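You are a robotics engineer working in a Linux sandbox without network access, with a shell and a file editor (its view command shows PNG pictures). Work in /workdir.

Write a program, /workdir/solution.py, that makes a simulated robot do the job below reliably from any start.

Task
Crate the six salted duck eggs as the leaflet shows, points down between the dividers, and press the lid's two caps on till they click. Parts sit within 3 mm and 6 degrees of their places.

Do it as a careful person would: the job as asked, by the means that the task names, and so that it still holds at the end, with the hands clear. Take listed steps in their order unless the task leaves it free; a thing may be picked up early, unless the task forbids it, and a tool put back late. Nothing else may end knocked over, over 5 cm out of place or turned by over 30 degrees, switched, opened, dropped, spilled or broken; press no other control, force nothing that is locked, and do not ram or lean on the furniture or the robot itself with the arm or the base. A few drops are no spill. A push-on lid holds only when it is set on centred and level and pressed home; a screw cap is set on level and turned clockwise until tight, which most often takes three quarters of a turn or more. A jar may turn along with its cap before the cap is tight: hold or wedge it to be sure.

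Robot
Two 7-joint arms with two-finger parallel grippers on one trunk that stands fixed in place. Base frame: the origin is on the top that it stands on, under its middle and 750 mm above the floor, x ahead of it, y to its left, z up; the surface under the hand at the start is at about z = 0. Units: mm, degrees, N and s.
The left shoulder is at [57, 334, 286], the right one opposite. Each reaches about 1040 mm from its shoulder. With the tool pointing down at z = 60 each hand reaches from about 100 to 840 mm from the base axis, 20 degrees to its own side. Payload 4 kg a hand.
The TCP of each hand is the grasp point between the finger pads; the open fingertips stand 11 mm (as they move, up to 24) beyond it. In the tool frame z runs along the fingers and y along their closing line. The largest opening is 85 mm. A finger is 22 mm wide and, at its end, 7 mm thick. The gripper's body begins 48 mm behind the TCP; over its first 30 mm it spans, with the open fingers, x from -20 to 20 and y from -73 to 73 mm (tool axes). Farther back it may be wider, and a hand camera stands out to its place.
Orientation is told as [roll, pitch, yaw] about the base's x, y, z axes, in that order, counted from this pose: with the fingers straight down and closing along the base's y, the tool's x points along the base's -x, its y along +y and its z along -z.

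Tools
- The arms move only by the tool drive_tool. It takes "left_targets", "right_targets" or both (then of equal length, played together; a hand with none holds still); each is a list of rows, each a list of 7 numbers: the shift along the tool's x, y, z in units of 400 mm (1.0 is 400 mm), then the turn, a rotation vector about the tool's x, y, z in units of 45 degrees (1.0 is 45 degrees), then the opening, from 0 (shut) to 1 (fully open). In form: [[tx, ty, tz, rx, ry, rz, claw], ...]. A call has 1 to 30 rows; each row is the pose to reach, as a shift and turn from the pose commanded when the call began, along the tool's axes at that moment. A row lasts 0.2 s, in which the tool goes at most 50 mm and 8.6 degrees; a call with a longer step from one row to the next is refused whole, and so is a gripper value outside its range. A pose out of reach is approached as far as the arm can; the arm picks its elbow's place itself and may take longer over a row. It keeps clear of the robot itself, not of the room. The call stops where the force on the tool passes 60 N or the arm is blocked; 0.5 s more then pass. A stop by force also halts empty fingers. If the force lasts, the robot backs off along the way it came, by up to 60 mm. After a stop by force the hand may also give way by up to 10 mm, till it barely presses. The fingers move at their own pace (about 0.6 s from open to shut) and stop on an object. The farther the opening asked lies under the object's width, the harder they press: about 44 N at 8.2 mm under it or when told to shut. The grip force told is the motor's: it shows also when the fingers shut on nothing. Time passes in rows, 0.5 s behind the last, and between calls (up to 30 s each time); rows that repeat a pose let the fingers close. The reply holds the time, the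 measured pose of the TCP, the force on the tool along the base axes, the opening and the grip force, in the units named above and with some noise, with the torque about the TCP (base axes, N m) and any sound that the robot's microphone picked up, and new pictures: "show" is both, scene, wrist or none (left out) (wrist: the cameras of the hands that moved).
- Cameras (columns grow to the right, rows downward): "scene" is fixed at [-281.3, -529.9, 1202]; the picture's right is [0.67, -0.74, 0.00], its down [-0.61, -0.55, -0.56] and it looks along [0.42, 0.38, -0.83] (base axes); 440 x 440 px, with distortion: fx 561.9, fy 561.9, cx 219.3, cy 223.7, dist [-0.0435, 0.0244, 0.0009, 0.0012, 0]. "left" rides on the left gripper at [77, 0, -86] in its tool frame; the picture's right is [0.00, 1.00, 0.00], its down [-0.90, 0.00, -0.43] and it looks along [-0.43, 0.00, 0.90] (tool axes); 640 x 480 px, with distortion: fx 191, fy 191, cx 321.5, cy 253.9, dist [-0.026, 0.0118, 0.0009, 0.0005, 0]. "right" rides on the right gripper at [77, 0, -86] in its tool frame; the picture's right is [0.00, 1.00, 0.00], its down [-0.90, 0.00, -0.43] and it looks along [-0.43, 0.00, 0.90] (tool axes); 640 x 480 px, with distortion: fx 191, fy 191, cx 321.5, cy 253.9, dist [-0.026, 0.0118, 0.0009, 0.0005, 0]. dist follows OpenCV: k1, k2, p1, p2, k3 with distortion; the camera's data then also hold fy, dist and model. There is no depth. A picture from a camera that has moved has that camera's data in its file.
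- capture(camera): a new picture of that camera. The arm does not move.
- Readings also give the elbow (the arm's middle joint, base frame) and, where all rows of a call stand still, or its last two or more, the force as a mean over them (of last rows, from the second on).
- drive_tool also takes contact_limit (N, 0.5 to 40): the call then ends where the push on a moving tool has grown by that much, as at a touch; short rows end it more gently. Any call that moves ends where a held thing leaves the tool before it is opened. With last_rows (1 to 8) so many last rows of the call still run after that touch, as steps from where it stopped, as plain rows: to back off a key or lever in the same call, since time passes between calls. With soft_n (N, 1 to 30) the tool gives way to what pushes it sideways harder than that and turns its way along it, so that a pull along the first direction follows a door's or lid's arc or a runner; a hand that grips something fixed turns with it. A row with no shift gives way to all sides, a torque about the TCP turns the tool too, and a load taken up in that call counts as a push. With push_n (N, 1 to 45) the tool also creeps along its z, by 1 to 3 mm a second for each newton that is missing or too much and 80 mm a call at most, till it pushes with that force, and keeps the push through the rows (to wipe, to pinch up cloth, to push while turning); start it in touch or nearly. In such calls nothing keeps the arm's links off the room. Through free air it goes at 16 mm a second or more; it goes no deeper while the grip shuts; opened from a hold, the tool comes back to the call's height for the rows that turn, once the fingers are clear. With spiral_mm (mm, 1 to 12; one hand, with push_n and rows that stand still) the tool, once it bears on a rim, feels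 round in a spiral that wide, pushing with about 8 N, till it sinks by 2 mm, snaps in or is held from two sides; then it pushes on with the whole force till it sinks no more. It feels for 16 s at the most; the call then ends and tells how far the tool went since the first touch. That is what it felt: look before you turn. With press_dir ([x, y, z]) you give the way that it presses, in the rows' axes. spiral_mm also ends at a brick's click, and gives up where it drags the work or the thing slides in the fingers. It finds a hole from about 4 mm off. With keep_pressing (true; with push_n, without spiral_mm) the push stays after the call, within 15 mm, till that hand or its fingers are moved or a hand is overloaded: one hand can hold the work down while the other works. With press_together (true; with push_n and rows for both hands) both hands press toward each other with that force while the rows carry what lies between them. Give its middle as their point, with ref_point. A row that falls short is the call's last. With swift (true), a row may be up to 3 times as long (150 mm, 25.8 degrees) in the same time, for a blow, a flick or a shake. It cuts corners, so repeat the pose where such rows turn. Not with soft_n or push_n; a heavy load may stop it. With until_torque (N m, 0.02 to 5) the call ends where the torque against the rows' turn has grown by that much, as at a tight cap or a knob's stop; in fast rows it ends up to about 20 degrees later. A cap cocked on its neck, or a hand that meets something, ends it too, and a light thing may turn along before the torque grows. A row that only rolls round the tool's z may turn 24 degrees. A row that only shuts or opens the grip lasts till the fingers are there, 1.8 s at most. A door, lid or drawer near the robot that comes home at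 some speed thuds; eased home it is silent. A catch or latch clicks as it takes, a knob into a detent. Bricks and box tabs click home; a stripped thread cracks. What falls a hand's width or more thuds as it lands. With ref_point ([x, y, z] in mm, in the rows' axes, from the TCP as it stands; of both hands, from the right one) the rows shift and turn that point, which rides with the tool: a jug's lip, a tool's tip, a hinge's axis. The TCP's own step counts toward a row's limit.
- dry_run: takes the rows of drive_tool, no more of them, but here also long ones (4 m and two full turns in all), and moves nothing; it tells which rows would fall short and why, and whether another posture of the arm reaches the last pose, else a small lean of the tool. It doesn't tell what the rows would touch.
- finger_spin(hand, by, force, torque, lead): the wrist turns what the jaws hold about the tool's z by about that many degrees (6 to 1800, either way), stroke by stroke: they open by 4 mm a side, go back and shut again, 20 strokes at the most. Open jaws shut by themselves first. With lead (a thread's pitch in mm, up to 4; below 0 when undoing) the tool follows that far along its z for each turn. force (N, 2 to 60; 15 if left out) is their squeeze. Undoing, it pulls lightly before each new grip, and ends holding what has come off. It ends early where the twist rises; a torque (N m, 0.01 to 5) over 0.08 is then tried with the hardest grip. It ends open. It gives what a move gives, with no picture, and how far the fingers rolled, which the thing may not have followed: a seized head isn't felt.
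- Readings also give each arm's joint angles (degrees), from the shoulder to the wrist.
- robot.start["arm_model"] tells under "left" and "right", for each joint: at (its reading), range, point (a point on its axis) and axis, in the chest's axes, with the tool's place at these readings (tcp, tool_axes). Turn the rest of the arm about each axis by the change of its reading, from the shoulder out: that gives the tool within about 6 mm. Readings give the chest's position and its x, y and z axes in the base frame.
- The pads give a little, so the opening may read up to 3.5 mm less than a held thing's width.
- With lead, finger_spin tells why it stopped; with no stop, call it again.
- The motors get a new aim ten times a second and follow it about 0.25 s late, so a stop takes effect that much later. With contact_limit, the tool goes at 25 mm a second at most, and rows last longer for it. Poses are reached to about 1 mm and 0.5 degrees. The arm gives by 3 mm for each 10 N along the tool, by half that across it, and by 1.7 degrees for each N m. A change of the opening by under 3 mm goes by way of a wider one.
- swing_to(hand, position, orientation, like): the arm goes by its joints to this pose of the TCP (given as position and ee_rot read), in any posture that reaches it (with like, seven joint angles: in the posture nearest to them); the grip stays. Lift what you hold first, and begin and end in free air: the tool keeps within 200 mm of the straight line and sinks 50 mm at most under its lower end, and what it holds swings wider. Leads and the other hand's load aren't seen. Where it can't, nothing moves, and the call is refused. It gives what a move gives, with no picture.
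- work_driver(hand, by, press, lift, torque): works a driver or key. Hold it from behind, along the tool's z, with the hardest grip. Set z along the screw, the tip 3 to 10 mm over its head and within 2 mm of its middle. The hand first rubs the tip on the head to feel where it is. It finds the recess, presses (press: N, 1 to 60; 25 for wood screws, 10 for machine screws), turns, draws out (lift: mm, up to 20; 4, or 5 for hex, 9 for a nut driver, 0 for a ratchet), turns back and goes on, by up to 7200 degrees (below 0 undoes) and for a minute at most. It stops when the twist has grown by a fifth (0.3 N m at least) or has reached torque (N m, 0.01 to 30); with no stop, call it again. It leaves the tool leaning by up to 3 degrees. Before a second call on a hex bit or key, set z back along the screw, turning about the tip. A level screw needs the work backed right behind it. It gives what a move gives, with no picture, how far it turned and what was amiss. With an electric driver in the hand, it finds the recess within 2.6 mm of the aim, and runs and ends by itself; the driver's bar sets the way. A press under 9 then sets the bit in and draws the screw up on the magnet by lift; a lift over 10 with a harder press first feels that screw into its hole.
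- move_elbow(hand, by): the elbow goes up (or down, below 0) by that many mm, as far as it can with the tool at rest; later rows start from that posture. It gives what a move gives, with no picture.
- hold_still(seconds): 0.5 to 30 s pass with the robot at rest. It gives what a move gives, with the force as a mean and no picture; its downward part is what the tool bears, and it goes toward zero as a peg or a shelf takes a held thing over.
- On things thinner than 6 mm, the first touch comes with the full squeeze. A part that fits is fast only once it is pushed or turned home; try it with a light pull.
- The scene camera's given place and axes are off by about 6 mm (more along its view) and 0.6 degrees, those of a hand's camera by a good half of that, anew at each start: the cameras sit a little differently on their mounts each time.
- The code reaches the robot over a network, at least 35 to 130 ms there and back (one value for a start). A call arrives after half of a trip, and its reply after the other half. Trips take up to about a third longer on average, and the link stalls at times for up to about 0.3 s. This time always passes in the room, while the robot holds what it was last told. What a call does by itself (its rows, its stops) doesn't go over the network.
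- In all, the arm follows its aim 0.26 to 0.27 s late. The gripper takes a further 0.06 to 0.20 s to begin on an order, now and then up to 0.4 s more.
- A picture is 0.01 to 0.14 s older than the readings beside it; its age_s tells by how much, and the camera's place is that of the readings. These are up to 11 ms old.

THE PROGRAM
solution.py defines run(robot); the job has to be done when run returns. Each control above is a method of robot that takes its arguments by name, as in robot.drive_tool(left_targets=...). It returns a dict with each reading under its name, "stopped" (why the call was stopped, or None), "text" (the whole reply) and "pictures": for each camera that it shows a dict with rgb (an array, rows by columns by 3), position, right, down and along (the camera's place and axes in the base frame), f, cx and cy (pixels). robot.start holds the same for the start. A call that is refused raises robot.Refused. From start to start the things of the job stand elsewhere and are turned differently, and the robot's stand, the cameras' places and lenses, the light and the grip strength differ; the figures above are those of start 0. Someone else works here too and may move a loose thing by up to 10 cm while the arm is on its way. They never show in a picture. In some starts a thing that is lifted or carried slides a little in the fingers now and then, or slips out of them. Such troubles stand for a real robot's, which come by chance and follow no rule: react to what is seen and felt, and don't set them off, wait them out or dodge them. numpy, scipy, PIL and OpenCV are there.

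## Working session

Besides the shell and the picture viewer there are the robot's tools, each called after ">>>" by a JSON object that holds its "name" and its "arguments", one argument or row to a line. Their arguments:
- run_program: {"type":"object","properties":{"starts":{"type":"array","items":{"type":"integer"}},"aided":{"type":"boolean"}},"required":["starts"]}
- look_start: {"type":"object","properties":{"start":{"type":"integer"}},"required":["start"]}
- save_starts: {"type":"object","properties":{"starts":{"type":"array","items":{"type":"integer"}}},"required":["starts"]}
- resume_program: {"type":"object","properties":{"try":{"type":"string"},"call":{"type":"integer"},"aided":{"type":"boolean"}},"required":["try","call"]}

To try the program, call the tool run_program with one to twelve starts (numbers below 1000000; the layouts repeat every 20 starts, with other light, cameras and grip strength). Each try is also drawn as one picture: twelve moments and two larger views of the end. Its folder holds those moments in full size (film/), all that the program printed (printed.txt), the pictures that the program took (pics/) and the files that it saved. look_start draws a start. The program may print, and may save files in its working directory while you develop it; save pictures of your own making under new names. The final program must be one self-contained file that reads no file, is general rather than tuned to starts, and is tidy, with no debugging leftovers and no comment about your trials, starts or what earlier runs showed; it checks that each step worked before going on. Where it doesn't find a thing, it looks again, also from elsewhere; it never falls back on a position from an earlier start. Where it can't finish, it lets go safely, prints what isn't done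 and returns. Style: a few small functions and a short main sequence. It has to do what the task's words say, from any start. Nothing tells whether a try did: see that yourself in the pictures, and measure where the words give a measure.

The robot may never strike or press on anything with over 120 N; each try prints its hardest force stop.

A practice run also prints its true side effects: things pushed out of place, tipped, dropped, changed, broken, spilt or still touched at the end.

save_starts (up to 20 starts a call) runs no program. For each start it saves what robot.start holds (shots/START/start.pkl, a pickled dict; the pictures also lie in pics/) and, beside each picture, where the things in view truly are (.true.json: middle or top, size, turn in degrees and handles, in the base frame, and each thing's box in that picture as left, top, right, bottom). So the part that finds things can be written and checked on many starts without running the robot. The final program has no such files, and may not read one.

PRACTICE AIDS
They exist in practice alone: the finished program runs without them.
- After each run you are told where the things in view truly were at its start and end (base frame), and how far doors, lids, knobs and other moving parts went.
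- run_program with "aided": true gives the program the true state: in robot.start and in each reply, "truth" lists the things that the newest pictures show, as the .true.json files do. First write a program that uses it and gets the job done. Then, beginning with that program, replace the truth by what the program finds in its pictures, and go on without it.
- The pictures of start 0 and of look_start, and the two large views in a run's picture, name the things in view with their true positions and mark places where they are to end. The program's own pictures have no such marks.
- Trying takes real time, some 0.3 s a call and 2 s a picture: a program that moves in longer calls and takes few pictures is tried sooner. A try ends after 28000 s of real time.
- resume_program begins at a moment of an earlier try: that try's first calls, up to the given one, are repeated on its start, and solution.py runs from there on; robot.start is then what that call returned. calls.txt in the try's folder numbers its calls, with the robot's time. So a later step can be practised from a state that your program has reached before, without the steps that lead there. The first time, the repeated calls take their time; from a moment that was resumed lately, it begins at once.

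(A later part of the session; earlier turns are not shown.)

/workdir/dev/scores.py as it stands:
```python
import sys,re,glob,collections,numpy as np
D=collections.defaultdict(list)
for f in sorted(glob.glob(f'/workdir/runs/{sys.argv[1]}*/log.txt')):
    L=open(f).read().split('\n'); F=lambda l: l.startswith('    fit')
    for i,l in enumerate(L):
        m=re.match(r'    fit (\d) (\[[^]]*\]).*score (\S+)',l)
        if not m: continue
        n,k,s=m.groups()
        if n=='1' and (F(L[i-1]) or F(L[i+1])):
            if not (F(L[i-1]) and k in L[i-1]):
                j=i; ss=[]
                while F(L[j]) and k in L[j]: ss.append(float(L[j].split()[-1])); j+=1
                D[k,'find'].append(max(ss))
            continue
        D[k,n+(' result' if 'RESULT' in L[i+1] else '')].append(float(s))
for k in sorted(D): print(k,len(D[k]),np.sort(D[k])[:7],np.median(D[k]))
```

>>> {"name": "run_program", "arguments": {
  "starts": [13,10,12,17,0,8],
  "aided": true
}}

```text
start 13: the program ran to its end; ended at 757 s after 411 calls; force stops 0; side effects: none; picture: runs/022_start13/film.png
truly, at the start (base frame, mm): egg crate middle [270.0, 79.0, 51.0], turned -84.0 degrees; salted duck egg middle [213.0, 390.0, 40.0], turned -85.0 degrees; salted duck egg middle [221.0, 291.0, 40.0], turned -85.0 degrees; salted duck egg middle [298.0, 397.0, 40.0], turned -85.0 degrees; salted duck egg middle [306.0, 297.0, 40.0], turned -85.0 degrees; salted duck egg middle [383.0, 404.0, 40.0], turned -85.0 degrees; salted duck egg middle [390.0, 304.0, 40.0], turned -85.0 degrees; long divider middle [227.0, -221.0, 29.0], turned -88.0 degrees; short divider middle [171.0, -198.0, 29.0], turned 2.0 degrees; short divider middle [176.0, -329.0, 29.0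], turned 2.0 degrees; slatted lid middle [374.0, -256.0, 43.0], turned -88.0 degrees; post cap middle [208.0, -353.0, 18.0], turned 60.0 degrees; post cap middle [273.0, -370.0, 18.0], turned -88.0 degrees; egg crate leaflet middle [596.0, 59.0, 133.0], turned -90.0 degrees; egg board middle [317.0, 348.0, 15.0], turned -86.0 degrees; crate parts board middle [304.0, -259.0, 15.0], turned -88.0 degrees
truly, at the end (base frame, mm): egg crate middle [270.0, 77.0, 51.0], turned -85.0 degrees; salted duck egg middle [304.0, 22.0, 43.0], turned -89.0 degrees; salted duck egg middle [246.0, 17.0, 44.0], turned 59.0 degrees; salted duck egg middle [300.0, 80.0, 43.0], turned 39.0 degrees; salted duck egg middle [241.0, 75.0, 44.0], turned -40.0 degrees; salted duck egg middle [294.0, 138.0, 43.0], turned -144.0 degrees; salted duck egg middle [236.0, 133.0, 43.0], turned 157.0 degrees; long divider middle [271.0, 77.0, 30.0], turned -85.0 degrees; short divider middle [273.0, 48.0, 30.0], turned 95.0 degrees; short divider middle [268.0, 106.0, 30.0], turned -85.0 degrees; slatted lid middle [271.0, 77.0, 76.0], turned -85.0 degrees; post cap middle [261.0, 175.0, 98.0], turned -100.0 degrees; post cap middle [279.0, -20.0, 98.0], turned 152.0 degrees; egg board middle [316.0, 348.0, 15.0], turned -86.0 degrees; crate parts board middle [300.0, -259.0, 15.0], turned -88.0 degrees; egg crate leaflet middle [596.0, 59.0, 133.0], turned -90.0 degrees
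Trying again: the cap is not where it was expected
Trying again: the fingers met something by the cap
The crate is packed and both caps have clicked.

start 10: the program ran to its end; ended at 652 s after 373 calls; force stops 0; side effects: none; picture: runs/022_start10/film.png
truly, at the start (base frame, mm): egg crate middle [269.0, 26.0, 51.0], turned 9.0 degrees; salted duck egg middle [225.0, 358.0, 40.0], turned -92.0 degrees; salted duck egg middle [221.0, 258.0, 40.0], turned -92.0 degrees; salted duck egg middle [310.0, 355.0, 40.0], turned -92.0 degrees; salted duck egg middle [306.0, 255.0, 40.0], turned -92.0 degrees; salted duck egg middle [395.0, 352.0, 40.0], turned -92.0 degrees; salted duck egg middle [391.0, 252.0, 40.0], turned -92.0 degrees; long divider middle [230.0, -265.0, 29.0], turned -98.0 degrees; short divider middle [178.0, -232.0, 29.0], turned -8.0 degrees; short divider middle [161.0, -362.0, 29.0], turned -8.0 degrees; slatted lid middle [368.0, -324.0, 43.0], turned -98.0 degrees; post cap middle [208.0, -388.0, 18.0], turned -98.0 degrees; post cap middle [249.0, -419.0, 18.0], turned -98.0 degrees; egg crate leaflet middle [596.0, 3.0, 133.0], turned -91.0 degrees; egg board middle [323.0, 304.0, 15.0], turned -92.0 degrees; crate parts board middle [299.0, -314.0, 15.0], turned -98.0 degrees
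truly, at the end (base frame, mm): egg crate middle [269.0, 17.0, 51.0], turned 9.0 degrees; salted duck egg middle [331.0, -3.0, 43.0], turned -82.0 degrees; salted duck egg middle [274.0, -12.0, 44.0], turned -155.0 degrees; salted duck egg middle [217.0, -21.0, 43.0], turned 98.0 degrees; salted duck egg middle [265.0, 47.0, 44.0], turned 172.0 degrees; salted duck egg middle [322.0, 56.0, 44.0], turned -124.0 degrees; salted duck egg middle [207.0, 37.0, 43.0], turned 159.0 degrees; long divider middle [269.0, 17.0, 30.0], turned 9.0 degrees; short divider middle [241.0, 13.0, 30.0], turned -171.0 degrees; short divider middle [298.0, 22.0, 30.0], turned 9.0 degrees; slatted lid middle [269.0, 17.0, 76.0], turned -171.0 degrees; post cap middle [366.0, 33.0, 98.0], turned -160.0 degrees; post cap middle [173.0, 2.0, 98.0], turned -134.0 degrees; egg board middle [323.0, 303.0, 15.0], turned -92.0 degrees; crate parts board middle [299.0, -314.0, 15.0], turned -98.0 degrees; egg crate leaflet middle [596.0, 3.0, 133.0], turned -91.0 degrees
Trying again: the cap is not where it was expected
The crate is packed and both caps have clicked.

start 12: the program ran to its end; ended at 542 s after 301 calls; force stops 0; side effects: none; picture: runs/022_start12/film.png
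truly, at the start (base frame, mm): egg crate middle [273.0, -49.0, 51.0], turned 21.0 degrees; salted duck egg middle [276.0, 271.0, 40.0], turned -89.0 degrees; salted duck egg middle [278.0, 171.0, 40.0], turned -89.0 degrees; salted duck egg middle [361.0, 273.0, 40.0], turned -89.0 degrees; salted duck egg middle [363.0, 173.0, 40.0], turned -89.0 degrees; salted duck egg middle [446.0, 274.0, 40.0], turned -89.0 degrees; salted duck egg middle [448.0, 174.0, 40.0], turned -89.0 degrees; long divider middle [298.0, -321.0, 29.0], turned -90.0 degrees; short divider middle [243.0, -295.0, 29.0], turned 0.0 degrees; short divider middle [243.0, -427.0, 29.0], turned 0.0 degrees; slatted lid middle [443.0, -361.0, 43.0], turned -90.0 degrees; post cap middle [293.0, -446.0, 18.0], turned -90.0 degrees; post cap middle [338.0, -471.0, 18.0], turned -90.0 degrees; crate parts board middle [373.0, -361.0, 15.0], turned -90.0 degrees; egg board middle [377.0, 223.0, 15.0], turned -89.0 degrees; egg crate leaflet middle [646.0, -41.0, 133.0], turned -90.0 degrees
truly, at the end (base frame, mm): egg crate middle [274.0, -49.0, 51.0], turned 22.0 degrees; salted duck egg middle [338.0, -55.0, 43.0], turned -97.0 degrees; salted duck egg middle [285.0, -76.0, 43.0], turned -38.0 degrees; salted duck egg middle [231.0, -98.0, 43.0], turned -98.0 degrees; salted duck egg middle [317.0, 0.0, 44.0], turned -76.0 degrees; salted duck egg middle [376.0, 225.0, 30.0], turned -161.0 degrees; salted duck egg middle [209.0, -43.0, 43.0], turned 172.0 degrees; long divider middle [274.0, -49.0, 30.0], turned 22.0 degrees; short divider middle [301.0, -38.0, 30.0], turned 22.0 degrees; short divider middle [247.0, -60.0, 30.0], turned 22.0 degrees; slatted lid middle [445.0, -361.0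, 43.0], turned -90.0 degrees; post cap middle [295.0, -446.0, 18.0], turned -90.0 degrees; post cap middle [339.0, -471.0, 18.0], turned -90.0 degrees; crate parts board middle [375.0, -361.0, 15.0], turned -90.0 degrees; egg board middle [378.0, 222.0, 15.0], turned -89.0 degrees; egg crate leaflet middle [646.0, -41.0, 133.0], turned -90.0 degrees
Trying again: the left hand was stopped on its way
Trying again: the egg is not where it was expected
Trying again: the egg is not where it was expected
Trying again: the egg is not where it was expected
Trying again: the egg is not where it was expected
Stopped: the egg is not where it was expected. Not done: egg, lid, cap, cap

start 17: the program ran to its end; ended at 807 s after 461 calls; force stops 0; side effects: none; picture: runs/022_start17/film.png
truly, at the start (base frame, mm): egg crate middle [265.0, 133.0, 51.0], turned -113.0 degrees; salted duck egg middle [213.0, 459.0, 40.0], turned -82.0 degrees; salted duck egg middle [227.0, 360.0, 40.0], turned -82.0 degrees; salted duck egg middle [297.0, 471.0, 40.0], turned -82.0 degrees; salted duck egg middle [311.0, 372.0, 40.0], turned -82.0 degrees; salted duck egg middle [381.0, 482.0, 40.0], turned -82.0 degrees; salted duck egg middle [395.0, 383.0, 40.0], turned -82.0 degrees; long divider middle [245.0, -117.0, 29.0], turned -88.0 degrees; short divider middle [189.0, -93.0, 29.0], turned 2.0 degrees; short divider middle [193.0, -225.0, 29.0], turned 2.0 degrees; slatted lid middle [391.0, -153.0, 43.0], turned -88.0 degrees; post cap middle [243.0, -242.0, 18.0], turned -88.0 degrees; post cap middle [289.0, -266.0, 18.0], turned -88.0 degrees; egg board middle [319.0, 423.0, 15.0], turned -82.0 degrees; egg crate leaflet middle [595.0, 159.0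, 133.0], turned -90.0 degrees; crate parts board middle [321.0, -155.0, 15.0], turned -88.0 degrees
truly, at the end (base frame, mm): egg crate middle [261.0, 137.0, 51.0], turned -112.0 degrees; salted duck egg middle [288.0, 126.0, 43.0], turned -107.0 degrees; salted duck egg middle [212.0, 95.0, 44.0], turned -105.0 degrees; salted duck egg middle [267.0, 72.0, 43.0], turned -83.0 degrees; salted duck egg middle [310.0, 180.0, 44.0], turned 75.0 degrees; salted duck egg middle [256.0, 203.0, 43.0], turned 101.0 degrees; salted duck egg middle [234.0, 148.0, 43.0], turned -23.0 degrees; long divider middle [261.0, 137.0, 30.0], turned -112.0 degrees; short divider middle [250.0, 110.0, 30.0], turned 68.0 degrees; short divider middle [272.0, 164.0, 30.0], turned 68.0 degrees; slatted lid middle [261.0, 137.0, 76.0], turned -112.0 degrees; post cap middle [298.0, 228.0, 98.0], turned -35.0 degrees; post cap middle [225.0, 46.0, 98.0], turned -33.0 degrees; egg board middle [319.0, 422.0, 15.0], turned -82.0 degrees; crate parts board middle [321.0, -155.0, 15.0], turned -88.0 degrees; egg crate leaflet middle [595.0, 159.0, 133.0], turned -90.0 degrees
Trying again: the cap is not where it was expected
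The crate is packed and both caps have clicked.

start 0: the program ran to its end; ended at 708 s after 421 calls; force stops 0; side effects: none; picture: runs/022_start0/film.png
truly, at the start (base frame, mm): egg crate middle [281.0, 41.0, 51.0], turned -94.0 degrees; salted duck egg middle [225.0, 384.0, 40.0], turned -94.0 degrees; salted duck egg middle [219.0, 284.0, 40.0], turned -94.0 degrees; salted duck egg middle [310.0, 378.0, 40.0], turned -94.0 degrees; salted duck egg middle [303.0, 279.0, 40.0], turned -94.0 degrees; salted duck egg middle [395.0, 373.0, 40.0], turned -94.0 degrees; salted duck egg middle [388.0, 273.0, 40.0], turned -94.0 degrees; long divider middle [255.0, -205.0, 29.0], turned -90.0 degrees; short divider middle [200.0, -179.0, 29.0], turned 0.0 degrees; short divider middle [200.0, -311.0, 29.0], turned 0.0 degrees; slatted lid middle [400.0, -245.0, 43.0], turned -90.0 degrees; post cap middle [250.0, -330.0, 18.0], turned -90.0 degrees; post cap middle [295.0, -355.0, 18.0], turned -90.0 degrees; egg crate leaflet middle [596.0, 59.0, 133.0], turned -90.0 degrees; egg board middle [322.0, 328.0, 15.0], turned -94.0 degrees; crate parts board middle [330.0, -245.0, 15.0], turned -90.0 degrees
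truly, at the end (base frame, mm): egg crate middle [272.0, 42.0, 51.0], turned -94.0 degrees; salted duck egg middle [239.0, -14.0, 43.0], turned -5.0 degrees; salted duck egg middle [297.0, -19.0, 44.0], turned -83.0 degrees; salted duck egg middle [243.0, 43.0, 44.0], turned -71.0 degrees; salted duck egg middle [301.0, 39.0, 43.0], turned 53.0 degrees; salted duck egg middle [247.0, 101.0, 44.0], turned 106.0 degrees; salted duck egg middle [306.0, 97.0, 43.0], turned -124.0 degrees; long divider middle [272.0, 42.0, 30.0], turned -94.0 degrees; short divider middle [270.0, 12.0, 30.0], turned 86.0 degrees; short divider middle [275.0, 70.0, 30.0], turned 86.0 degrees; slatted lid middle [272.0, 41.0, 76.0], turned -95.0 degrees; post cap middle [280.0, 139.0, 98.0], turned -50.0 degrees; post cap middle [265.0, -56.0, 98.0], turned -155.0 degrees; egg board middle [321.0, 327.0, 15.0], turned -94.0 degrees; crate parts board middle [330.0, -245.0, 15.0], turned -90.0 degrees; egg crate leaflet middle [596.0, 59.0, 133.0], turned -90.0 degrees
Trying again: the egg is not in the fingers
The crate is packed and both caps have clicked.

start 8: the program ran to its end; ended at 626 s after 364 calls; force stops 0; side effects: none; picture: runs/022_start8/film.png
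truly, at the start (base frame, mm): egg crate middle [340.0, 22.0, 51.0], turned -76.0 degrees; salted duck egg middle [272.0, 335.0, 40.0], turned -93.0 degrees; salted duck egg middle [267.0, 235.0, 40.0], turned -93.0 degrees; salted duck egg middle [357.0, 331.0, 40.0], turned -93.0 degrees; salted duck egg middle [352.0, 231.0, 40.0], turned -93.0 degrees; salted duck egg middle [442.0, 327.0, 40.0], turned -93.0 degrees; salted duck egg middle [437.0, 227.0, 40.0], turned -93.0 degrees; long divider middle [274.0, -244.0, 29.0], turned -95.0 degrees; short divider middle [222.0, -213.0, 29.0], turned -5.0 degrees; short divider middle [211.0, -344.0, 29.0], turned -5.0 degrees; slatted lid middle [415.0, -296.0, 43.0], turned -95.0 degrees; post cap middle [259.0, -368.0, 18.0], turned -95.0 degrees; post cap middle [300.0, -415.0, 18.0], turned 17.0 degrees; egg crate leaflet middle [637.0, 13.0, 133.0], turned -90.0 degrees; egg board middle [370.0, 280.0, 15.0], turned -93.0 degrees; crate parts board middle [346.0, -290.0, 15.0], turned -95.0 degrees
truly, at the end (base frame, mm): egg crate middle [338.0, 20.0, 51.0], turned -75.0 degrees; salted duck egg middle [381.0, -29.0, 43.0], turned -104.0 degrees; salted duck egg middle [325.0, -44.0, 44.0], turned 26.0 degrees; salted duck egg middle [367.0, 27.0, 44.0], turned -160.0 degrees; salted duck egg middle [310.0, 12.0, 44.0], turned -148.0 degrees; salted duck egg middle [352.0, 84.0, 44.0], turned -123.0 degrees; salted duck egg middle [295.0, 69.0, 43.0], turned 165.0 degrees; long divider middle [338.0, 20.0, 30.0], turned -75.0 degrees; short divider middle [346.0, -8.0, 30.0], turned 105.0 degrees; short divider middle [331.0, 48.0, 30.0], turned -75.0 degrees; slatted lid middle [338.0, 20.0, 76.0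], turned -75.0 degrees; post cap middle [313.0, 115.0, 98.0], turned -157.0 degrees; post cap middle [363.0, -75.0, 98.0], turned -149.0 degrees; crate parts board middle [347.0, -290.0, 15.0], turned -95.0 degrees; egg board middle [370.0, 279.0, 15.0], turned -93.0 degrees; egg crate leaflet middle [637.0, 13.0, 133.0], turned -90.0 degrees
The crate is packed and both caps have clicked.
```

```bash
cd /workdir && dev/S 22; python3 dev/scores.py 022
```

```text
022_start0 | j1 70 j4 141 j7 175 sw1 | j1 97 j4 140 j7 173 sw1 | tilts 14.6/11 5.8/5 1.7/1 13.4/10 2.5/2 7.7/6 2.6/3 6.5/5 2.4/3 7.1/5 3.0/3 1.9/1 | low l0:0.1 r35:1.5 l0:-0.3 l0:4.3 l6:-0.4 l3:0.6 l0:4.4 l6:-0.0 l5:1.0 l4:0.3 l5:2.8 l3:1.3 l15:-0.7 l3:-0.3 l20:0.2 r0:1.0 l4:-1.5 r9:0.0
   240 drive l 409.4  [311.6, 377.1, 104.8] [0.2, 5.2, -45.3]  g 38.7 1.9 j [8, 16, 17, 135, -1, 31, -125] stopped in row 5 (left hand): the held thing left the tool
   @241 Trying again: the egg is not in the fingers
   FINAL 0/0 1/0 1/1 1/2 1/0 1/3 1/3 1/2 1/1 1/0 1/0 0/0
022_start10 | j1 69 j4 139 j7 175 sw1 | j1 164 j4 142 j7 175 sw3 | tilts 4.0/4 1.9/0 14.5/11 1.5/1 1.5/1 2.1/2 1.3/1 3.2/2 | low l0:-0.3 r20:0.6 r40:0.4 l0:3.5 l2:0.8 l5:0.8 l6:0.0 l0:4.1 l5:2.1 l20:-0.8 r0:4.8 r0:0.5 r15:-0.5 r11:-0.4
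   @347 Trying again: the cap is not where it was expected
   FINAL 0/0 1/0 1/0 1/1 0/0 1/2 1/1 0/1 1/0 0/0 1/0 1/0
022_start12 | j1 90 j4 137 j7 82 sw2 | j1 61 j4 137 j7 155 sw1 | tilts 0.3/0 7.4/6 2.2/1 1.5/1 4.1/2 0.7/0 1.4/0 | low l5:-0.7 l0:0.3 r15:0.4 l0:3.9 l0:3.6 l4:0.0 l0:3.7 r0:1.5 r2:0.2 l0:-0.6
   275 drive l 504.1  [377.2, 161.6, 175.5] [-0.1, 0.0, 178.7]  g 36.5 0.1 j [11, 18, -20, 113, 8, 49, -35] heard: thud stopped in row 8 (left hand): the held thing left the tool
   @275 Trying again: the left hand was stopped on its way
   @280 Trying again: the egg is not where it was expected
   @285 Trying again: the egg is not where it was expected
   @290 Trying again: the egg is not where it was expected
   @295 Trying again: the egg is not where it was expected
   @300 Stopped: the egg is not where it was expected. Not done: egg, lid, cap, cap
   FINAL 0/0 0/0 0/0 0/1 0/0 0/1 58/0 1/0 1/1 357/0 386/0 447/0
022_start13 | j1 69 j4 141 j7 175 sw1 | j1 112 j4 140 j7 174 sw2 | tilts 8.1/7 2.7/2 1.7/1 3.3/3 1.4/1 5.0/3 3.2/3 8.6/7 3.7/3 1.5/1 | low l0:0.3 l0:0.6 r40:0.7 l5:4.2 l4:0.3 l0:3.8 l0:2.3 l5:3.5 l20:0.9 l3:0.3 l15:5.4 l4:-0.3 l2:-0.1 r0:-0.2 r30:-0.2 r25:0.2
   @350 Trying again: the cap is not where it was expected
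   @356 Trying again: the fingers met something by the cap
   FINAL 1/0 1/0 0/0 1/2 1/1 1/2 1/2 1/1 1/4 1/0 1/0 1/0
022_start17 | j1 79 j4 143 j7 165 sw2 | j1 69 j4 137 j7 152 sw1 | tilts 10.2/10 1.5/2 4.0/4 0.7/1 8.7/7 5.4/2 1.5/4 4.6/3 6.7/7 1.8/1 5.1/4 1.6/1 10.3/7 3.7/5 1.2/3 | low r0:0.7 l1:0.3 r0:0.7 l5:5.3 l9:0.2 l5:6.7 l2:0.2 l15:0.5 l5:0.5 l3:0.1 l0:6.4 l2:1.3 l3:0.4 r10:1.5 r3:0.2 l10:4.7 l15:0.5 l8:-0.2 r0:0.3 r0:-0.4 l2:-0.3
   @409 Trying again: the cap is not where it was expected
   FINAL 0/0 0/0 0/0 1/4 1/2 0/1 0/5 1/2 0/1 0/0 0/0 1/0
022_start8 | j1 82 j4 138 j7 155 sw2 | j1 114 j4 139 j7 172 sw1 | tilts 2.5/3 3.7/4 0.7/1 1.7/2 4.4/3 1.2/1 2.2/1 1.1/1 | low l0:0.5 r40:1.3 l1:0.5 l0:4.6 l0:4.5 l2:0.5 l10:4.4 r5:6.1 r2:-0.0 l0:4.3 l0:3.5 r0:-0.1 r4:0.7 r15:0.5
   FINAL 0/0 1/0 0/0 1/1 1/2 1/1 1/4 1/2 1/1 0/0 0/0 0/0
('[111   4  35]', '1') 24 [0.48 0.52 0.53 0.54 0.56 0.58 0.59] 0.675
('[111   4  35]', '2') 12 [0.41 0.46 0.49 0.54 0.55 0.58 0.59] 0.585
('[111   4  35]', '2 result') 12 [0.53 0.56 0.57 0.59 0.6  0.6  0.62] 0.61
('[111   4  35]', 'find') 13 [0.35 0.47 0.52 0.55 0.55 0.56 0.58] 0.58
('[169   4  35]', '1') 12 [0.49 0.53 0.53 0.55 0.59 0.6  0.61] 0.605
('[169   4  35]', '2') 6 [0.52 0.54 0.56 0.57 0.57 0.59] 0.565
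('[169   4  35]', '2 result') 6 [0.52 0.56 0.57 0.58 0.59 0.59] 0.575
('[169   4  35]', 'find') 6 [0.45 0.52 0.53 0.56 0.59 0.59] 0.545
('[220 129  73]', '1') 10 [0.74 0.75 0.76 0.76 0.77 0.77 0.78] 0.77
('[220 129  73]', '2') 5 [0.57 0.63 0.66 0.72 0.77] 0.66
('[220 129  73]', '2 result') 5 [0.67 0.69 0.73 0.74 0.75] 0.73
('[220 129  73]', 'find') 31 [0.68 0.68 0.71 0.71 0.72 0.72 0.72] 0.78
('[220 130 101]', '2') 141 [0.6  0.61 0.63 0.65 0.65 0.65 0.65] 0.78
('[220 130 101]', '3') 12 [0.88 0.89 0.9  0.9  0.91 0.92 0.92] 0.92
('[220 130 101]', 'find') 24 [0.84 0.87 0.87 0.88 0.89 0.89 0.89] 0.91
('[220 130 111]', '2') 20 [0.64 0.66 0.67 0.67 0.68 0.69 0.69] 0.72
('[23 23 18]', '1') 32 [0.   0.08 0.14 0.68 0.71 0.74 0.75] 0.86
('[23 23 18]', '2') 10 [0.39 0.48 0.49 0.5  0.51 0.57 0.59] 0.54
('[23 23 18]', '2 result') 10 [0.63 0.64 0.65 0.79 0.8  0.81 0.81] 0.805
('[23 23 18]', 'find') 8 [0.76 0.87 0.88 0.92 0.92 0.93 0.93] 0.92
('[45 45 62]', '1') 90 [0.3  0.32 0.33 0.36 0.4  0.48 0.52] 0.72
('[45 45 62]', '2') 35 [0.45 0.45 0.52 0.52 0.54 0.54 0.55] 0.61
('[45 45 62]', '2 result') 60 [0.49 0.5  0.54 0.55 0.55 0.56 0.57] 0.66
('[45 45 62]', 'find') 31 [0.57 0.57 0.61 0.61 0.63 0.64 0.64] 0.77
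```

```bash
cd /workdir && wc -l src/*.py && cat src/a_geometry.py src/b_vision.py
```

```text
  202 src/a_geometry.py
  150 src/b_vision.py
  149 src/c_hand.py
  311 src/d_job.py
  812 total
"""Crate six salted duck eggs: long divider, short dividers, eggs, lid, caps.

Every part is located by fitting its edges to the hand cameras' pictures. One hand
works while the other watches from the side. Poses are 4 x 4 matrices; mm, degrees, N.
"""
import itertools
import re
from contextlib import suppress
from dataclasses import dataclass, replace

import cv2
import numpy as np
from scipy import fft, ndimage
from scipy.spatial import ConvexHull
from scipy.spatial.transform import Rotation

inv, norm = np.linalg.inv, np.linalg.norm
BOTH = (-1, 1)


class Trouble(Exception):
    """A step did not work."""


# ---------------------------------------------------------------- poses

def pose(x=0.0, y=0.0, z=0.0, roll=0.0, pitch=0.0, yaw=0.0):
    frame = np.eye(4)
    frame[:3, :3] = Rotation.from_euler("xyz", [roll, pitch, yaw], degrees=True).as_matrix()
    frame[:3, 3] = x, y, z
    return frame


def numbers(frame):
    """x, y, z, roll, pitch and yaw of a pose."""
    return np.r_[frame[:3, 3], Rotation.from_matrix(frame[:3, :3]).as_euler("xyz", degrees=True)]


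def carry(frame, points):
    return np.asarray(points) @ frame[:3, :3].T + frame[:3, 3]


def raised(frame, by):
    return pose(z=by) @ frame


def heading(vector):
    return np.degrees(np.arctan2(vector[1], vector[0]))


def wrap(angle):
    return (angle + 180) % 360 - 180


def unit(vectors):
    return vectors / (norm(vectors, axis=-1, keepdims=True) + 1e-12)


def angle_between(a, b):
    return np.degrees(np.arccos(np.clip(a @ b, -1, 1)))


def tilt(frame):
    return angle_between(frame[:3, 2], (0, 0, 1))


def distance(a, b):
    return norm(a[:3, 3] - b[:3, 3])


# ---------------------------------------------------------------- the parts' shapes

def line(a, b, step=4):
    """Rows of point and direction along a straight edge."""
    a, b = np.array(a, float), np.array(b, float)
    count = max(1, round(norm(b - a) / step))
    return np.array([np.r_[a + (b - a) * (k + 0.5) / count, unit(b - a)] for k in range(count)])


def polygon(corners):
    return np.vstack([line(a, b) for a, b in zip(corners, np.roll(corners, 1, axis=0))])


def rectangle(x0, x1, y0, y1, z):
    return polygon([(x0, y0, z), (x1, y0, z), (x1, y1, z), (x0, y1, z)])


def circle(x, y, z, radius, count=24):
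    a = np.linspace(0, 2 * np.pi, count, endpoint=False)
    return np.c_[x + radius * np.cos(a), y + radius * np.sin(a), z + 0 * a, -np.sin(a), np.cos(a), 0 * a]


def lathe(x, y, heights, radii):
    """Rows of point and outward normal on a body of revolution."""
    out = circle(0, 0, 0, 1, 72)[:, :3]
    return np.vstack([np.c_[(x, y, z) + r * out, unit(dz * out - (0, 0, dr))] for z, r, dz, dr
                      in zip(heights, radii, np.gradient(heights), np.gradient(radii))])


def box(x0, x1, y0, y1, z0, z1):
    return np.array(list(itertools.product((x0, x1), (y0, y1), (z0, z1))), float)


def drum(x, y, z0, z1, radius):
    return np.vstack([circle(x, y, z, radius, 12)[:, :3] for z in (z0, z1)])


class Shape:
    """Convex solids that hide what is behind them, sharp edges, and a smooth skin."""

    def __init__(self, solids, edges=(), skin=()):
        self.pieces, self.corners = (solids, edges, skin), np.vstack(solids)
        self.solids = [np.unique(ConvexHull(s).equations.round(4), axis=0) for s in solids]
        self.edges = np.vstack([np.zeros((0, 6)), *edges])
        self.skin = np.vstack([np.zeros((0, 6)), *skin])

    def topped(self, other, height):
        """This shape with another one on it, at that height."""
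        return Shape(*([*own, *(rows + height * np.eye(rows.shape[1])[2] for rows in added)]
                       for own, added in zip(self.pieces, other.pieces)))

    def outline(self, eye):
        """The edges and the skin's silhouette as seen from eye."""
        sight = unit(self.skin[:, :3] - eye)
        rim = abs((sight * self.skin[:, 3:]).sum(1)) < 0.045
        return np.vstack([self.edges, np.c_[self.skin[rim, :3], np.cross(sight[rim], self.skin[rim, 3:])]])

    def hides(self, eye, points):
        hidden = np.zeros(len(points), bool)
        for planes in self.solids:
            rate = (points - eye) @ planes[:, :3].T + 1e-9
            meet = -(planes[:, :3] @ eye + planes[:, 3] + 0.3) / rate
            hidden |= np.where(rate < 0, meet, 0).max(1) < np.where(rate > 0, meet, 1).min(1)
        return hidden


POST_X, POST_TOP, RIM, SLOT_X = 98, 101, 41, 29
CELLS = [(x, y) for x in (-58, 0, 58) for y in (-29.5, 29.5)]


def crate_shape():
    solids = [box(86 * s, 110 * s, -65, 65, 0, 40.6) for s in BOTH]
    solids += [box(-110, 110, 57 * s, 65 * s, 0, 40.6) for s in BOTH]
    solids += [drum(POST_X * s, 0, RIM, POST_TOP, 5) for s in BOTH]
    edges = [rectangle(-109.8, 109.8, -64.8, 64.8, 40.6), rectangle(-86.2, 86.2, -57.2, 57.2, 40.6)]
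    edges += [circle(x, y, 25.1, 21.5) for x, y in CELLS]
    return Shape(solids, edges, [lathe(POST_X * s, 0, np.arange(46, 97, 4.0), np.full(13, 5.0)) for s in BOTH])


def lid_shape():
    solids, edges = [box(-40, 40, -7, 7, 45, 70), box(-87, 87, -8, 8, 40, 45)], []
    for s in BOTH:
        solids += [box(-108.6, 108.6, 18.2 * s, 43.7 * s, 40, 45), drum(POST_X * s, 0, 0, 46, 12),
                   box(87.2 * s, 108.6 * s, -64.7, 64.7, -3, 39.7)]
        edges += [rectangle(-108.6, 108.6, 18.2 * s, 43.7 * s, 45), line((-86, 7.9 * s, 45), (86, 7.9 * s, 45)),
                  circle(POST_X * s, 0, 46.2, 12), circle(POST_X * s, 0, 46.2, 5.5)]
        for t in BOTH:
            edges.append(polygon([(x * s, 64.7 * t, z) for x, z in ((87.2, 0), (108.6, 0), (108.6, 39.7), (87.2, 39.7))]))
            edges += [line((x * s, 45 * t, 39.7), (x * s, 64.7 * t, 39.7)) for x in (87.2, 108.6)]
            edges += [line((x * s, 12 * t, 0), (x * s, 64.7 * t, 0)) for x in (87.2, 108.6)]
    return Shape(solids, edges)


def divider_shape(half, notches, side):
    """A plate about its middle, notched half way from above (side 1) or from below (-1)."""
    notch = [(-4.6, 18.7), (-2.7, 16.7), (-2.7, -1), (2.7, -1), (2.7, 16.7), (4.6, 18.7)]
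    profile = [(half, 18.7), (half, -18.7), (-half, -18.7), (-half, 18.7)] + [(n + x, z) for n in notches for x, z in notch]
    edges = [polygon([(x, 1.8 * s, z * side) for x, z in profile]) for s in BOTH]
    edges += [line((x, -1, z * side), (x, 1, z * side), 0.5) for x, z in profile if abs(z) > 18]
    stops = [-half] + [n + 2.7 * s for n in notches for s in BOTH] + [half]
    teeth = [box(a, b, -1.9, 1.9, -16.7, 16.7) for a, b in zip(stops[::2], stops[1::2])]
    return Shape([box(-half, half, -1.9, 1.9, -18.7 * side, -side)] + teeth, edges)


def egg_shape():
    """An egg about its middle, point down."""
    t = -np.cos(np.linspace(0, np.pi, 49))
    skin = lathe(0, 0, 31 * t, 22.35 * np.sqrt(1 - t * t) * (1 + 0.14 * t))
    return Shape([skin.reshape(49, 72, 6)[::6, ::6, :3].reshape(-1, 3)], skin=[skin[144:-144]])


def cap_shape():
    """A cap about its middle, without its shallow dome."""
    return Shape([drum(0, 0, -10, 8, 11.4)], [circle(0, 0, z, 11.4, 48) for z in (-10, 8)],
                 [lathe(0, 0, np.arange(-9, 8, 2.0), np.full(9, 11.4))])


def fingertip(gap):
    """How far the fingertips stand beyond the TCP."""
    return np.interp(gap, [0, 23, 45, 60, 85], [24, 24, 21.7, 18.6, 11])


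def gripper_shape(gap):
    half, tip = gap / 2, fingertip(gap)
    solids = [box(-18, 18, -22, 22, 49, 80), box(-33, 33, -38, 38, 76, 320)]
    for s in BOTH:
        solids.append(box(-12.5, 12.5, (half - 0.5) * s, (half + 10) * s, -tip - 1.5, 40 - tip))
        solids.append(np.vstack([box(-9, 9, (half + 6) * s, (half + 15) * s, 14 - tip, 30 - tip),
                                 box(-20, 20, (half - 0.5) * s, (half + 32) * s, 40 - tip, 60 - tip),
                                 box(-20, 20, 6 * s, 50 * s, 72, 90)]))
    return Shape(solids)


# ---------------------------------------------------------------- seeing

CELL = 2.5
TABLE = np.mgrid[60:620:CELL, -600:600:CELL].transpose(1, 2, 0)


class View:
    """A picture, its camera's pose, and the (shape, pose) pairs of the hands that block it."""

    def __init__(self, picture, mount, hands):
        self.picture, self.hands = picture, hands
        self.camera = pose(*picture["position"])
        axes = np.transpose([picture[key] for key in ("right", "down", "along")])
        self.camera[:3, :3] = Rotation.from_matrix(axes).as_matrix()
        self.camera = self.camera @ mount
        self.rgb = cv2.GaussianBlur(np.float32(picture["rgb"]), (0, 0), 0.8)
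        grey = self.rgb.mean(2, keepdims=True)
        self.vivid = (2 * self.rgb - grey) * (120 / max(20, np.percentile(grey, 75)))

    def project(self, points):
        """Pixels of base-frame points; what is behind the camera lands outside the picture."""
        local = carry(inv(self.camera), points)
        x, y = (np.clip(local[..., k] / np.maximum(local[..., 2], 1e-3), -3, 3) for k in (0, 1))
        lens, r = self.picture, x * x + y * y
        k1, k2, p1, p2, k3 = lens.get("dist", np.zeros(5))
        gain = 1 + r * (k1 + r * (k2 + r * k3))
        x, y = x * gain + 2 * p1 * x * y + p2 * (r + 2 * x * x), y * gain + p1 * (r + 2 * y * y) + 2 * p2 * x * y
        return np.stack([lens["f"] * x + lens["cx"], lens.get("fy", lens["f"]) * y + lens["cy"]], -1)

    def shows(self, points, blockers=()):
        pixels = self.project(points)
        seen = ((pixels > 4) & (pixels < np.array(self.rgb.shape[1::-1]) - 5)).all(1)
        for shape, frame in [*self.hands, *blockers]:
            back = inv(frame)
            seen[seen] = ~shape.hides(carry(back, self.camera[:3, 3]), carry(back, points[seen]))
        return seen

    def plan(self, image, height):
        """The image laid flat on the level plane at that height, and where it is valid."""
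        points = np.dstack([TABLE, np.full(TABLE.shape[:2], height)])
        seen = self.shows(points[::4, ::4].reshape(-1, 3)).reshape(points[::4, ::4, 0].shape)
        return sample(image, self.project(points)), np.kron(ndimage.binary_erosion(seen), np.ones((4, 4)))

    def edge_peaks(self, pixels, normals, offsets):
        """Strength, 0 to 1, of the edges that cross each normal at each offset."""
        tangents = normals[:, None, ::-1] * (1, -1)
        spots = pixels[:, None] + normals[:, None] * offsets[:, None]

        def slope(step, side):
            return norm(sum(sample(self.vivid, spots + k * side + step) - sample(self.vivid, spots + k * side - step)
                            for k in (-1, 0, 1)), axis=2) / 3

        across, along = slope(0.75 * normals[:, None], tangents), slope(0.75 * tangents, normals[:, None])
        strength = np.maximum(across - 1.5 * along, 0) ** 2
        peak = across >= ndimage.maximum_filter1d(across, 7, axis=1, mode="constant", cval=np.inf)
        return peak * strength / (strength + 36)


def sample(image, pixels):
    return cv2.remap(image, np.float32(pixels), None, cv2.INTER_CUBIC, borderMode=cv2.BORDER_REPLICATE)


def edge_evidence(view, shape, frame, pivot, blockers, offsets):
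    """For each visible outline point: the edges near it, and how far it moves across itself
    for a step of the thing about pivot (six columns) and of the camera (six more)."""
    outline = shape.outline(carry(inv(frame), view.camera[:3, 3]))
    outline = outline[view.shows(carry(frame, outline[:, :3]), [(shape, frame), *blockers])]
    if len(outline) == 0:
        return np.zeros((0, len(offsets))), np.zeros((0, 12))
    points = carry(frame, outline[:, :3])
    pixels = view.project(points)
    normals = unit(view.project(carry(frame, outline[:, :3] + 0.1 * outline[:, 3:])) - pixels)[:, ::-1] * (1, -1)
    steps = [about @ pose(*step) @ inv(about) for about, size in ((pivot, 0.01), (view.camera, -0.01))
             for step in np.eye(6) * size]
    rates = [((view.project(carry(step, points)) - pixels) * normals).sum(1) * 100 for step in steps]
    return view.edge_peaks(pixels, normals, offsets), np.transpose(rates)


def best_step(peaks, rates, offsets, spread, moved):
    """The step that lays the outline on the most edges: random trials, then least squares."""
    trials = np.random.default_rng(0).normal(size=(1500, 12)) * spread * np.linspace(0, 1.2, 1500)[:, None]
    blurred = ndimage.gaussian_filter1d(ndimage.maximum_filter1d(peaks, 5, axis=1), 3, axis=1, mode="constant")
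    bins = np.clip(np.rint((trials @ rates.T - offsets[0]) * 4), 0, len(offsets) - 1).astype(int)
    step = trials[blurred[np.arange(len(peaks)), bins].sum(1).argmax()]
    for width in (2, 1.5, 1, 1, 0.7, 0.7, 0.7):
        nearness = peaks * np.exp(-0.5 * ((offsets - (rates @ step)[:, None]) / width) ** 2)
        weight, scaled = nearness.max(1), rates * spread
        pull = scaled.T @ (weight * offsets[nearness.argmax(1)]) - moved / np.maximum(spread, 1e-9)
        step = spread * np.linalg.solve(scaled.T * weight @ scaled + np.eye(12), pull)
    return step, weight.sum() / max(len(weight), 25)


def fit(views, shape, frame, spread, blockers=(), pivot=None, camera_spread=(0,) * 6):
    """Refine a pose that is unsure by spread (about pivot). Returns the pose, the share of the
    outline that lies on edges, and the correction that was made to the views' cameras."""
    spread, moved, mount = np.r_[spread, camera_spread], np.zeros(12), np.eye(4)
    pivot = frame if pivot is None else pivot
    for reach in (14, 5, 3):
        offsets = np.arange(-reach, reach + 0.1, 0.25)
        evidence = [edge_evidence(view, shape, frame, pivot, blockers, offsets) for view in views]
        step, score = best_step(*map(np.vstack, zip(*evidence)), offsets, spread, moved)
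        moved += step
        frame, pivot = pivot @ pose(*step[:6]) @ inv(pivot) @ frame, pivot @ pose(*step[:6])
        mount = mount @ pose(*step[6:])
        for view in views:
            view.camera = view.camera @ pose(*step[6:])
    return frame, score, mount


def summits(scores, count):
    """Indices of the highest local maxima of a map of the table."""
    cells = np.argwhere((scores == ndimage.maximum_filter(scores, 7)) & (scores > 0))
    return sorted(map(tuple, cells), key=lambda cell: -scores[cell])[:count]


def search_edges(view, shape, rest, top):
    """Likely poses of a thing that rests at that height, from the level edges of its top."""
    plan, valid = view.plan(view.vivid, rest + top)
    dx, dy = np.gradient(cv2.GaussianBlur(plan, (0, 0), 0.8), axis=(0, 1))
    field = ((dx + 1j * dy) ** 2).sum(2)
    spectrum = fft.fft2(np.complex64(field * valid / (abs(field) + 60)))
    edges = shape.edges[(abs(shape.edges[:, 2] - top) < 2) & (abs(shape.edges[:, 5]) < 0.1)]
    places, ways = edges[:, :2] @ (1, 1j) / CELL, edges[:, 3:5] @ (1, 1j)
    yaws, scores = np.arange(-180, 0, 2.5), []
    for turn in np.exp(1j * np.radians(yaws)):
        stencil, cells = np.zeros_like(spectrum), np.round(places * turn)
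        stencil[cells.real.astype(int), cells.imag.astype(int)] = -(ways * turn) ** 2
        scores.append(fft.ifft2(spectrum * fft.fft2(stencil).conj()).real)
    best = np.argmax(scores, 0)
    return [pose(*TABLE[cell], rest, yaw=yaws[best[cell]]) for cell in summits(np.max(scores, 0), 4)]


def search_colour(view, shape, rest, tint):
    """Likely poses of a thing that rests at that height: patches that stand out in that
    mix of red, green and blue, and keep its size over several thresholds."""
    length, width, tall = np.ptp(shape.corners, axis=0)
    image = np.float32(np.log(view.rgb + 4) @ tint)
    plans, valid = np.stack([view.plan(image, rest + min(0.36 * tall, 15) * s) for s in (-1, 0, 1)], 1)
    plan = ndimage.grey_closing(np.where(valid, plans, image.max()).min(0), 4)
    votes, yaws = np.zeros((2, *plan.shape))
    for level in np.arange(np.percentile(plans[valid > 0], 70) + 0.15, image.max(), 0.06):
        for contour in cv2.findContours(np.uint8(plan > level).T.copy(), cv2.RETR_LIST, cv2.CHAIN_APPROX_NONE)[0]:
            (x, y), (a, b), yaw = cv2.minAreaRect(contour)
            fits = abs(max(a, b) * CELL - length) < 13 and abs(min(a, b) * CELL - width) < 13
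            if fits and cv2.contourArea(contour, oriented=True) <= 0:
                votes[round(x), round(y)] += 1
                yaws[round(x), round(y)] = yaw + 90 * (a < b)
    support = ndimage.gaussian_filter(votes, 2) * (votes > 0) - 0.1
    return [pose(*TABLE[cell], rest, yaw=yaws[cell]) for cell in summits(support, 12)]
```

```bash
cd /workdir && cat src/c_hand.py
```

```text
# ---------------------------------------------------------------- moving

TOOL = np.diag([-1.0, 1, -1, 1])
CAMERA, WRIST = (-77, 0, 86), (0, 0, 309)
FAR_X = 500
BODY = [(0, 0, -20), (0, 0, 50), CAMERA, (0, 0, 120), (0, 0, 210), WRIST]


def between(a, b, share, turn_share=None):
    """The pose that lies that share of the way from a to b."""
    turn = Rotation.from_matrix(b[:3, :3] @ a[:3, :3].T).as_rotvec()
    frame = a + share * (b - a)
    frame[:3, :3] = Rotation.from_rotvec(turn * (turn_share or share)).as_matrix() @ a[:3, :3]
    return frame


def turn_between(a, b):
    return np.degrees(Rotation.from_matrix(b[:3, :3] @ a[:3, :3].T).magnitude())


class Hand:
    """One arm. Its frame lies at the TCP: z up the wrist, y along the closing line, the camera at -x."""

    def __init__(self, robot, name, side):
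        self.robot, self.name, self.side, self.other = robot, name, side, None
        self.shoulder, self.mount = np.array([60, 330 * side, 286]), np.eye(4)
        self.load, self.source, self.sounds = None, None, []
        self.read(robot.start)
        self.aim, self.opening = self.frame, 85

    def read(self, reply):
        self.reply, self.gap = reply, reply[self.name + "_finger_gap"]
        self.frame = pose(*reply[self.name + "_position"], *reply[self.name + "_ee_rot"])
        self.sounds += re.findall(r"\b(?:snap|click|pop)\b", reply["text"])

    def drive(self, path, options):
        rows = [np.r_[s[:3, 3] / 400, Rotation.from_matrix(s[:3, :3]).as_rotvec(degrees=True) / 45,
                      self.opening / 85].tolist() for s in TOOL @ inv(self.aim) @ path @ TOOL]
        self.read(self.robot.drive_tool(**{self.name + "_targets": rows}, **options))
        short, askew = distance(path[-1], self.frame), turn_between(path[-1], self.frame)
        there = not self.reply["stopped"] and short < 12 and askew < 4
        self.aim = between(path[-1], self.frame, 0.5 if there and short < 5 else 1, 0.2 if askew < 1.5 else 1)
        return there

    def move(self, *stops, step=40, **options):
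        """Go through these poses in straight lines; tells whether the last one was reached."""
        path = []
        for a, b in zip((self.aim, *stops), stops):
            count = 1 + int(max(distance(a, b) / step, turn_between(a, b) / 8))
            path += [between(a, b, (k + 1) / count) for k in range(count)]
        return all(self.drive(path[k:k + 30], options) for k in range(0, len(path), 30))

    def grip(self, opening):
        self.opening = np.clip(opening, 0, 85)
        self.move(self.aim, self.aim)

    def rise(self, by, **options):
        return self.move(raised(self.aim, by), **options)

    def holds(self):
        return self.gap > 1.5 and self.reply[self.name + "_finger_force"] > 2

    def clicked(self):
        return self.sounds[-1:] in (["snap"], ["click"])

    def reach(self, frame):
        return norm(carry(frame, WRIST) - self.shoulder)

    def easy_yaw(self, frame):
        """The yaw that leaves the last joint in the middle of its range."""
        return heading(carry(frame, WRIST) - self.shoulder) + 180

    def twist(self, frame):
        return wrap(numbers(frame)[5] - self.easy_yaw(frame))

    def strain(self, frame):
        """Near 0 for an easy pose; it grows toward the arm's limits and toward the other arm's shoulder."""
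        reach, twist, room = self.reach(frame), abs(self.twist(frame)), norm(frame[:2, 3] - self.other.shoulder[:2])
        limits = (300 - reach) / 35, (272 - reach) / 8, (reach - 670) / 16, (twist - 110) / 50, (185 - room) / 13
        return max(0, *limits) ** 2 + twist / 1000

    def eased(self, frame, least=295):
        """The pose, shifted outward if the wrist would be too near the shoulder."""
        while self.reach(frame) < least:
            frame = pose(*3 * unit(frame[:2, 3] - self.shoulder[:2])) @ frame
        return frame

    def travel(self, target, height=160):
        """Up, across at that height or more (upright in the middle of a wide turn), and warily down to target."""
        start, end = (np.r_[numbers(f)[:5], self.easy_yaw(f) + self.twist(f)] for f in (self.aim, target))
        start[2], end[2] = max(start[2], height), max(end[2], height)
        stops = np.linspace(start, end, 2 + int(max(abs(end - start) / (80, 80, 80, 15, 15, 15))))
        for stop in stops:
            roll, pitch = stop[3:5] * min(80, abs(stop[5] - start[5]), abs(stop[5] - end[5])) / 80
            stop[2:5] += np.hypot(roll, pitch), -roll, -pitch
        least = min(295, self.reach(pose(*start)), self.reach(pose(*end)))
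        across = self.move(*(self.eased(pose(*stop), least) for stop in stops))
        if not across or (target[2, 3] < height and not self.move(target, step=5, contact_limit=6)):
            raise Trouble(f"the {self.name} hand was stopped on its way")

    def swing(self, frame, last_joint=0):
        """Go there in the elbow-up posture, from which the whole table is within the joints' ranges."""
        place = numbers(frame).tolist()
        self.read(self.robot.swing_to(hand=self.name, position=place[:3], orientation=place[3:],
                                      like=[0, 10, 0, 120, 0, 55, last_joint]))
        self.aim = self.frame
        if distance(frame, self.frame) > 5 or turn_between(frame, self.frame) > 2:
            raise Trouble(f"the {self.name} arm did not reach its working posture")

    def get_ready(self):
        self.move(pose(360, 330 * self.side, 200))
        self.robot.move_elbow(hand=self.name, by=200)
        self.swing(pose(360, 330 * self.side, 200, yaw=90 * self.side), 90)

    def station(self, frame):
        """Go to a place in free air, and unwind the arm there if it has wound up."""
        self.travel(frame, frame[2, 3])
        if abs(self.reply[self.name + "_joint angles"][2]) > 50:
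            self.swing(frame)

    def make_way(self, *places):
        """Wait on this hand's own side, clear of the other hand and of these places."""
        out = max(self.side * place[1, 3] for place in (self.other.frame, *places))
        spot = pose(380, self.side * max(330, out + 300), 200, yaw=180)
        if distance(spot, self.frame) > 20:
            self.station(spot)

    def watch(self, work, slant):
        """Come as close as will do to the other hand's pose, to see it at that angle to its closing line."""
        def option(bearing, turn, lean, away):
            near = pose(*work[:2, 3], min(work[2, 3] + 35 + away, 215), yaw=bearing * self.side)
            near = near @ pose(150 + away, pitch=lean) @ pose(yaw=turn)
            aside, body = pose(0, 60 * self.side, 40) @ near, carry(near, BODY)
            room = min(norm(body[:, None] - carry(work, BODY), axis=2).min() - 160, FAR_X - body[:3, 0].max(), 0)
            sight = 90 - abs(angle_between(unit(carry(near, CAMERA)[:2] - work[:2, 3]), work[:2, 1]) - 90)
            flaws = room / 30, (sight - slant) / 50, (abs(turn) - 70) / 40, away / 80
            return 3 * max(self.strain(near), self.strain(aside)) + norm(flaws) ** 2, near, aside

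        choices = itertools.product(range(0, 120, 15), (-70, -45, 45, 70, 95), (0, 18), (0, 40))
        _, near, aside = min(itertools.starmap(option, choices), key=lambda o: o[0])
        self.opening = 10
        with suppress(Trouble):
            self.travel(aside)
            self.move(near)

    def look(self):
        picture = self.robot.capture(camera=self.name)["pictures"][self.name]
        return View(picture, self.mount, [(gripper_shape(hand.gap), hand.frame) for hand in (self, self.other)])
```

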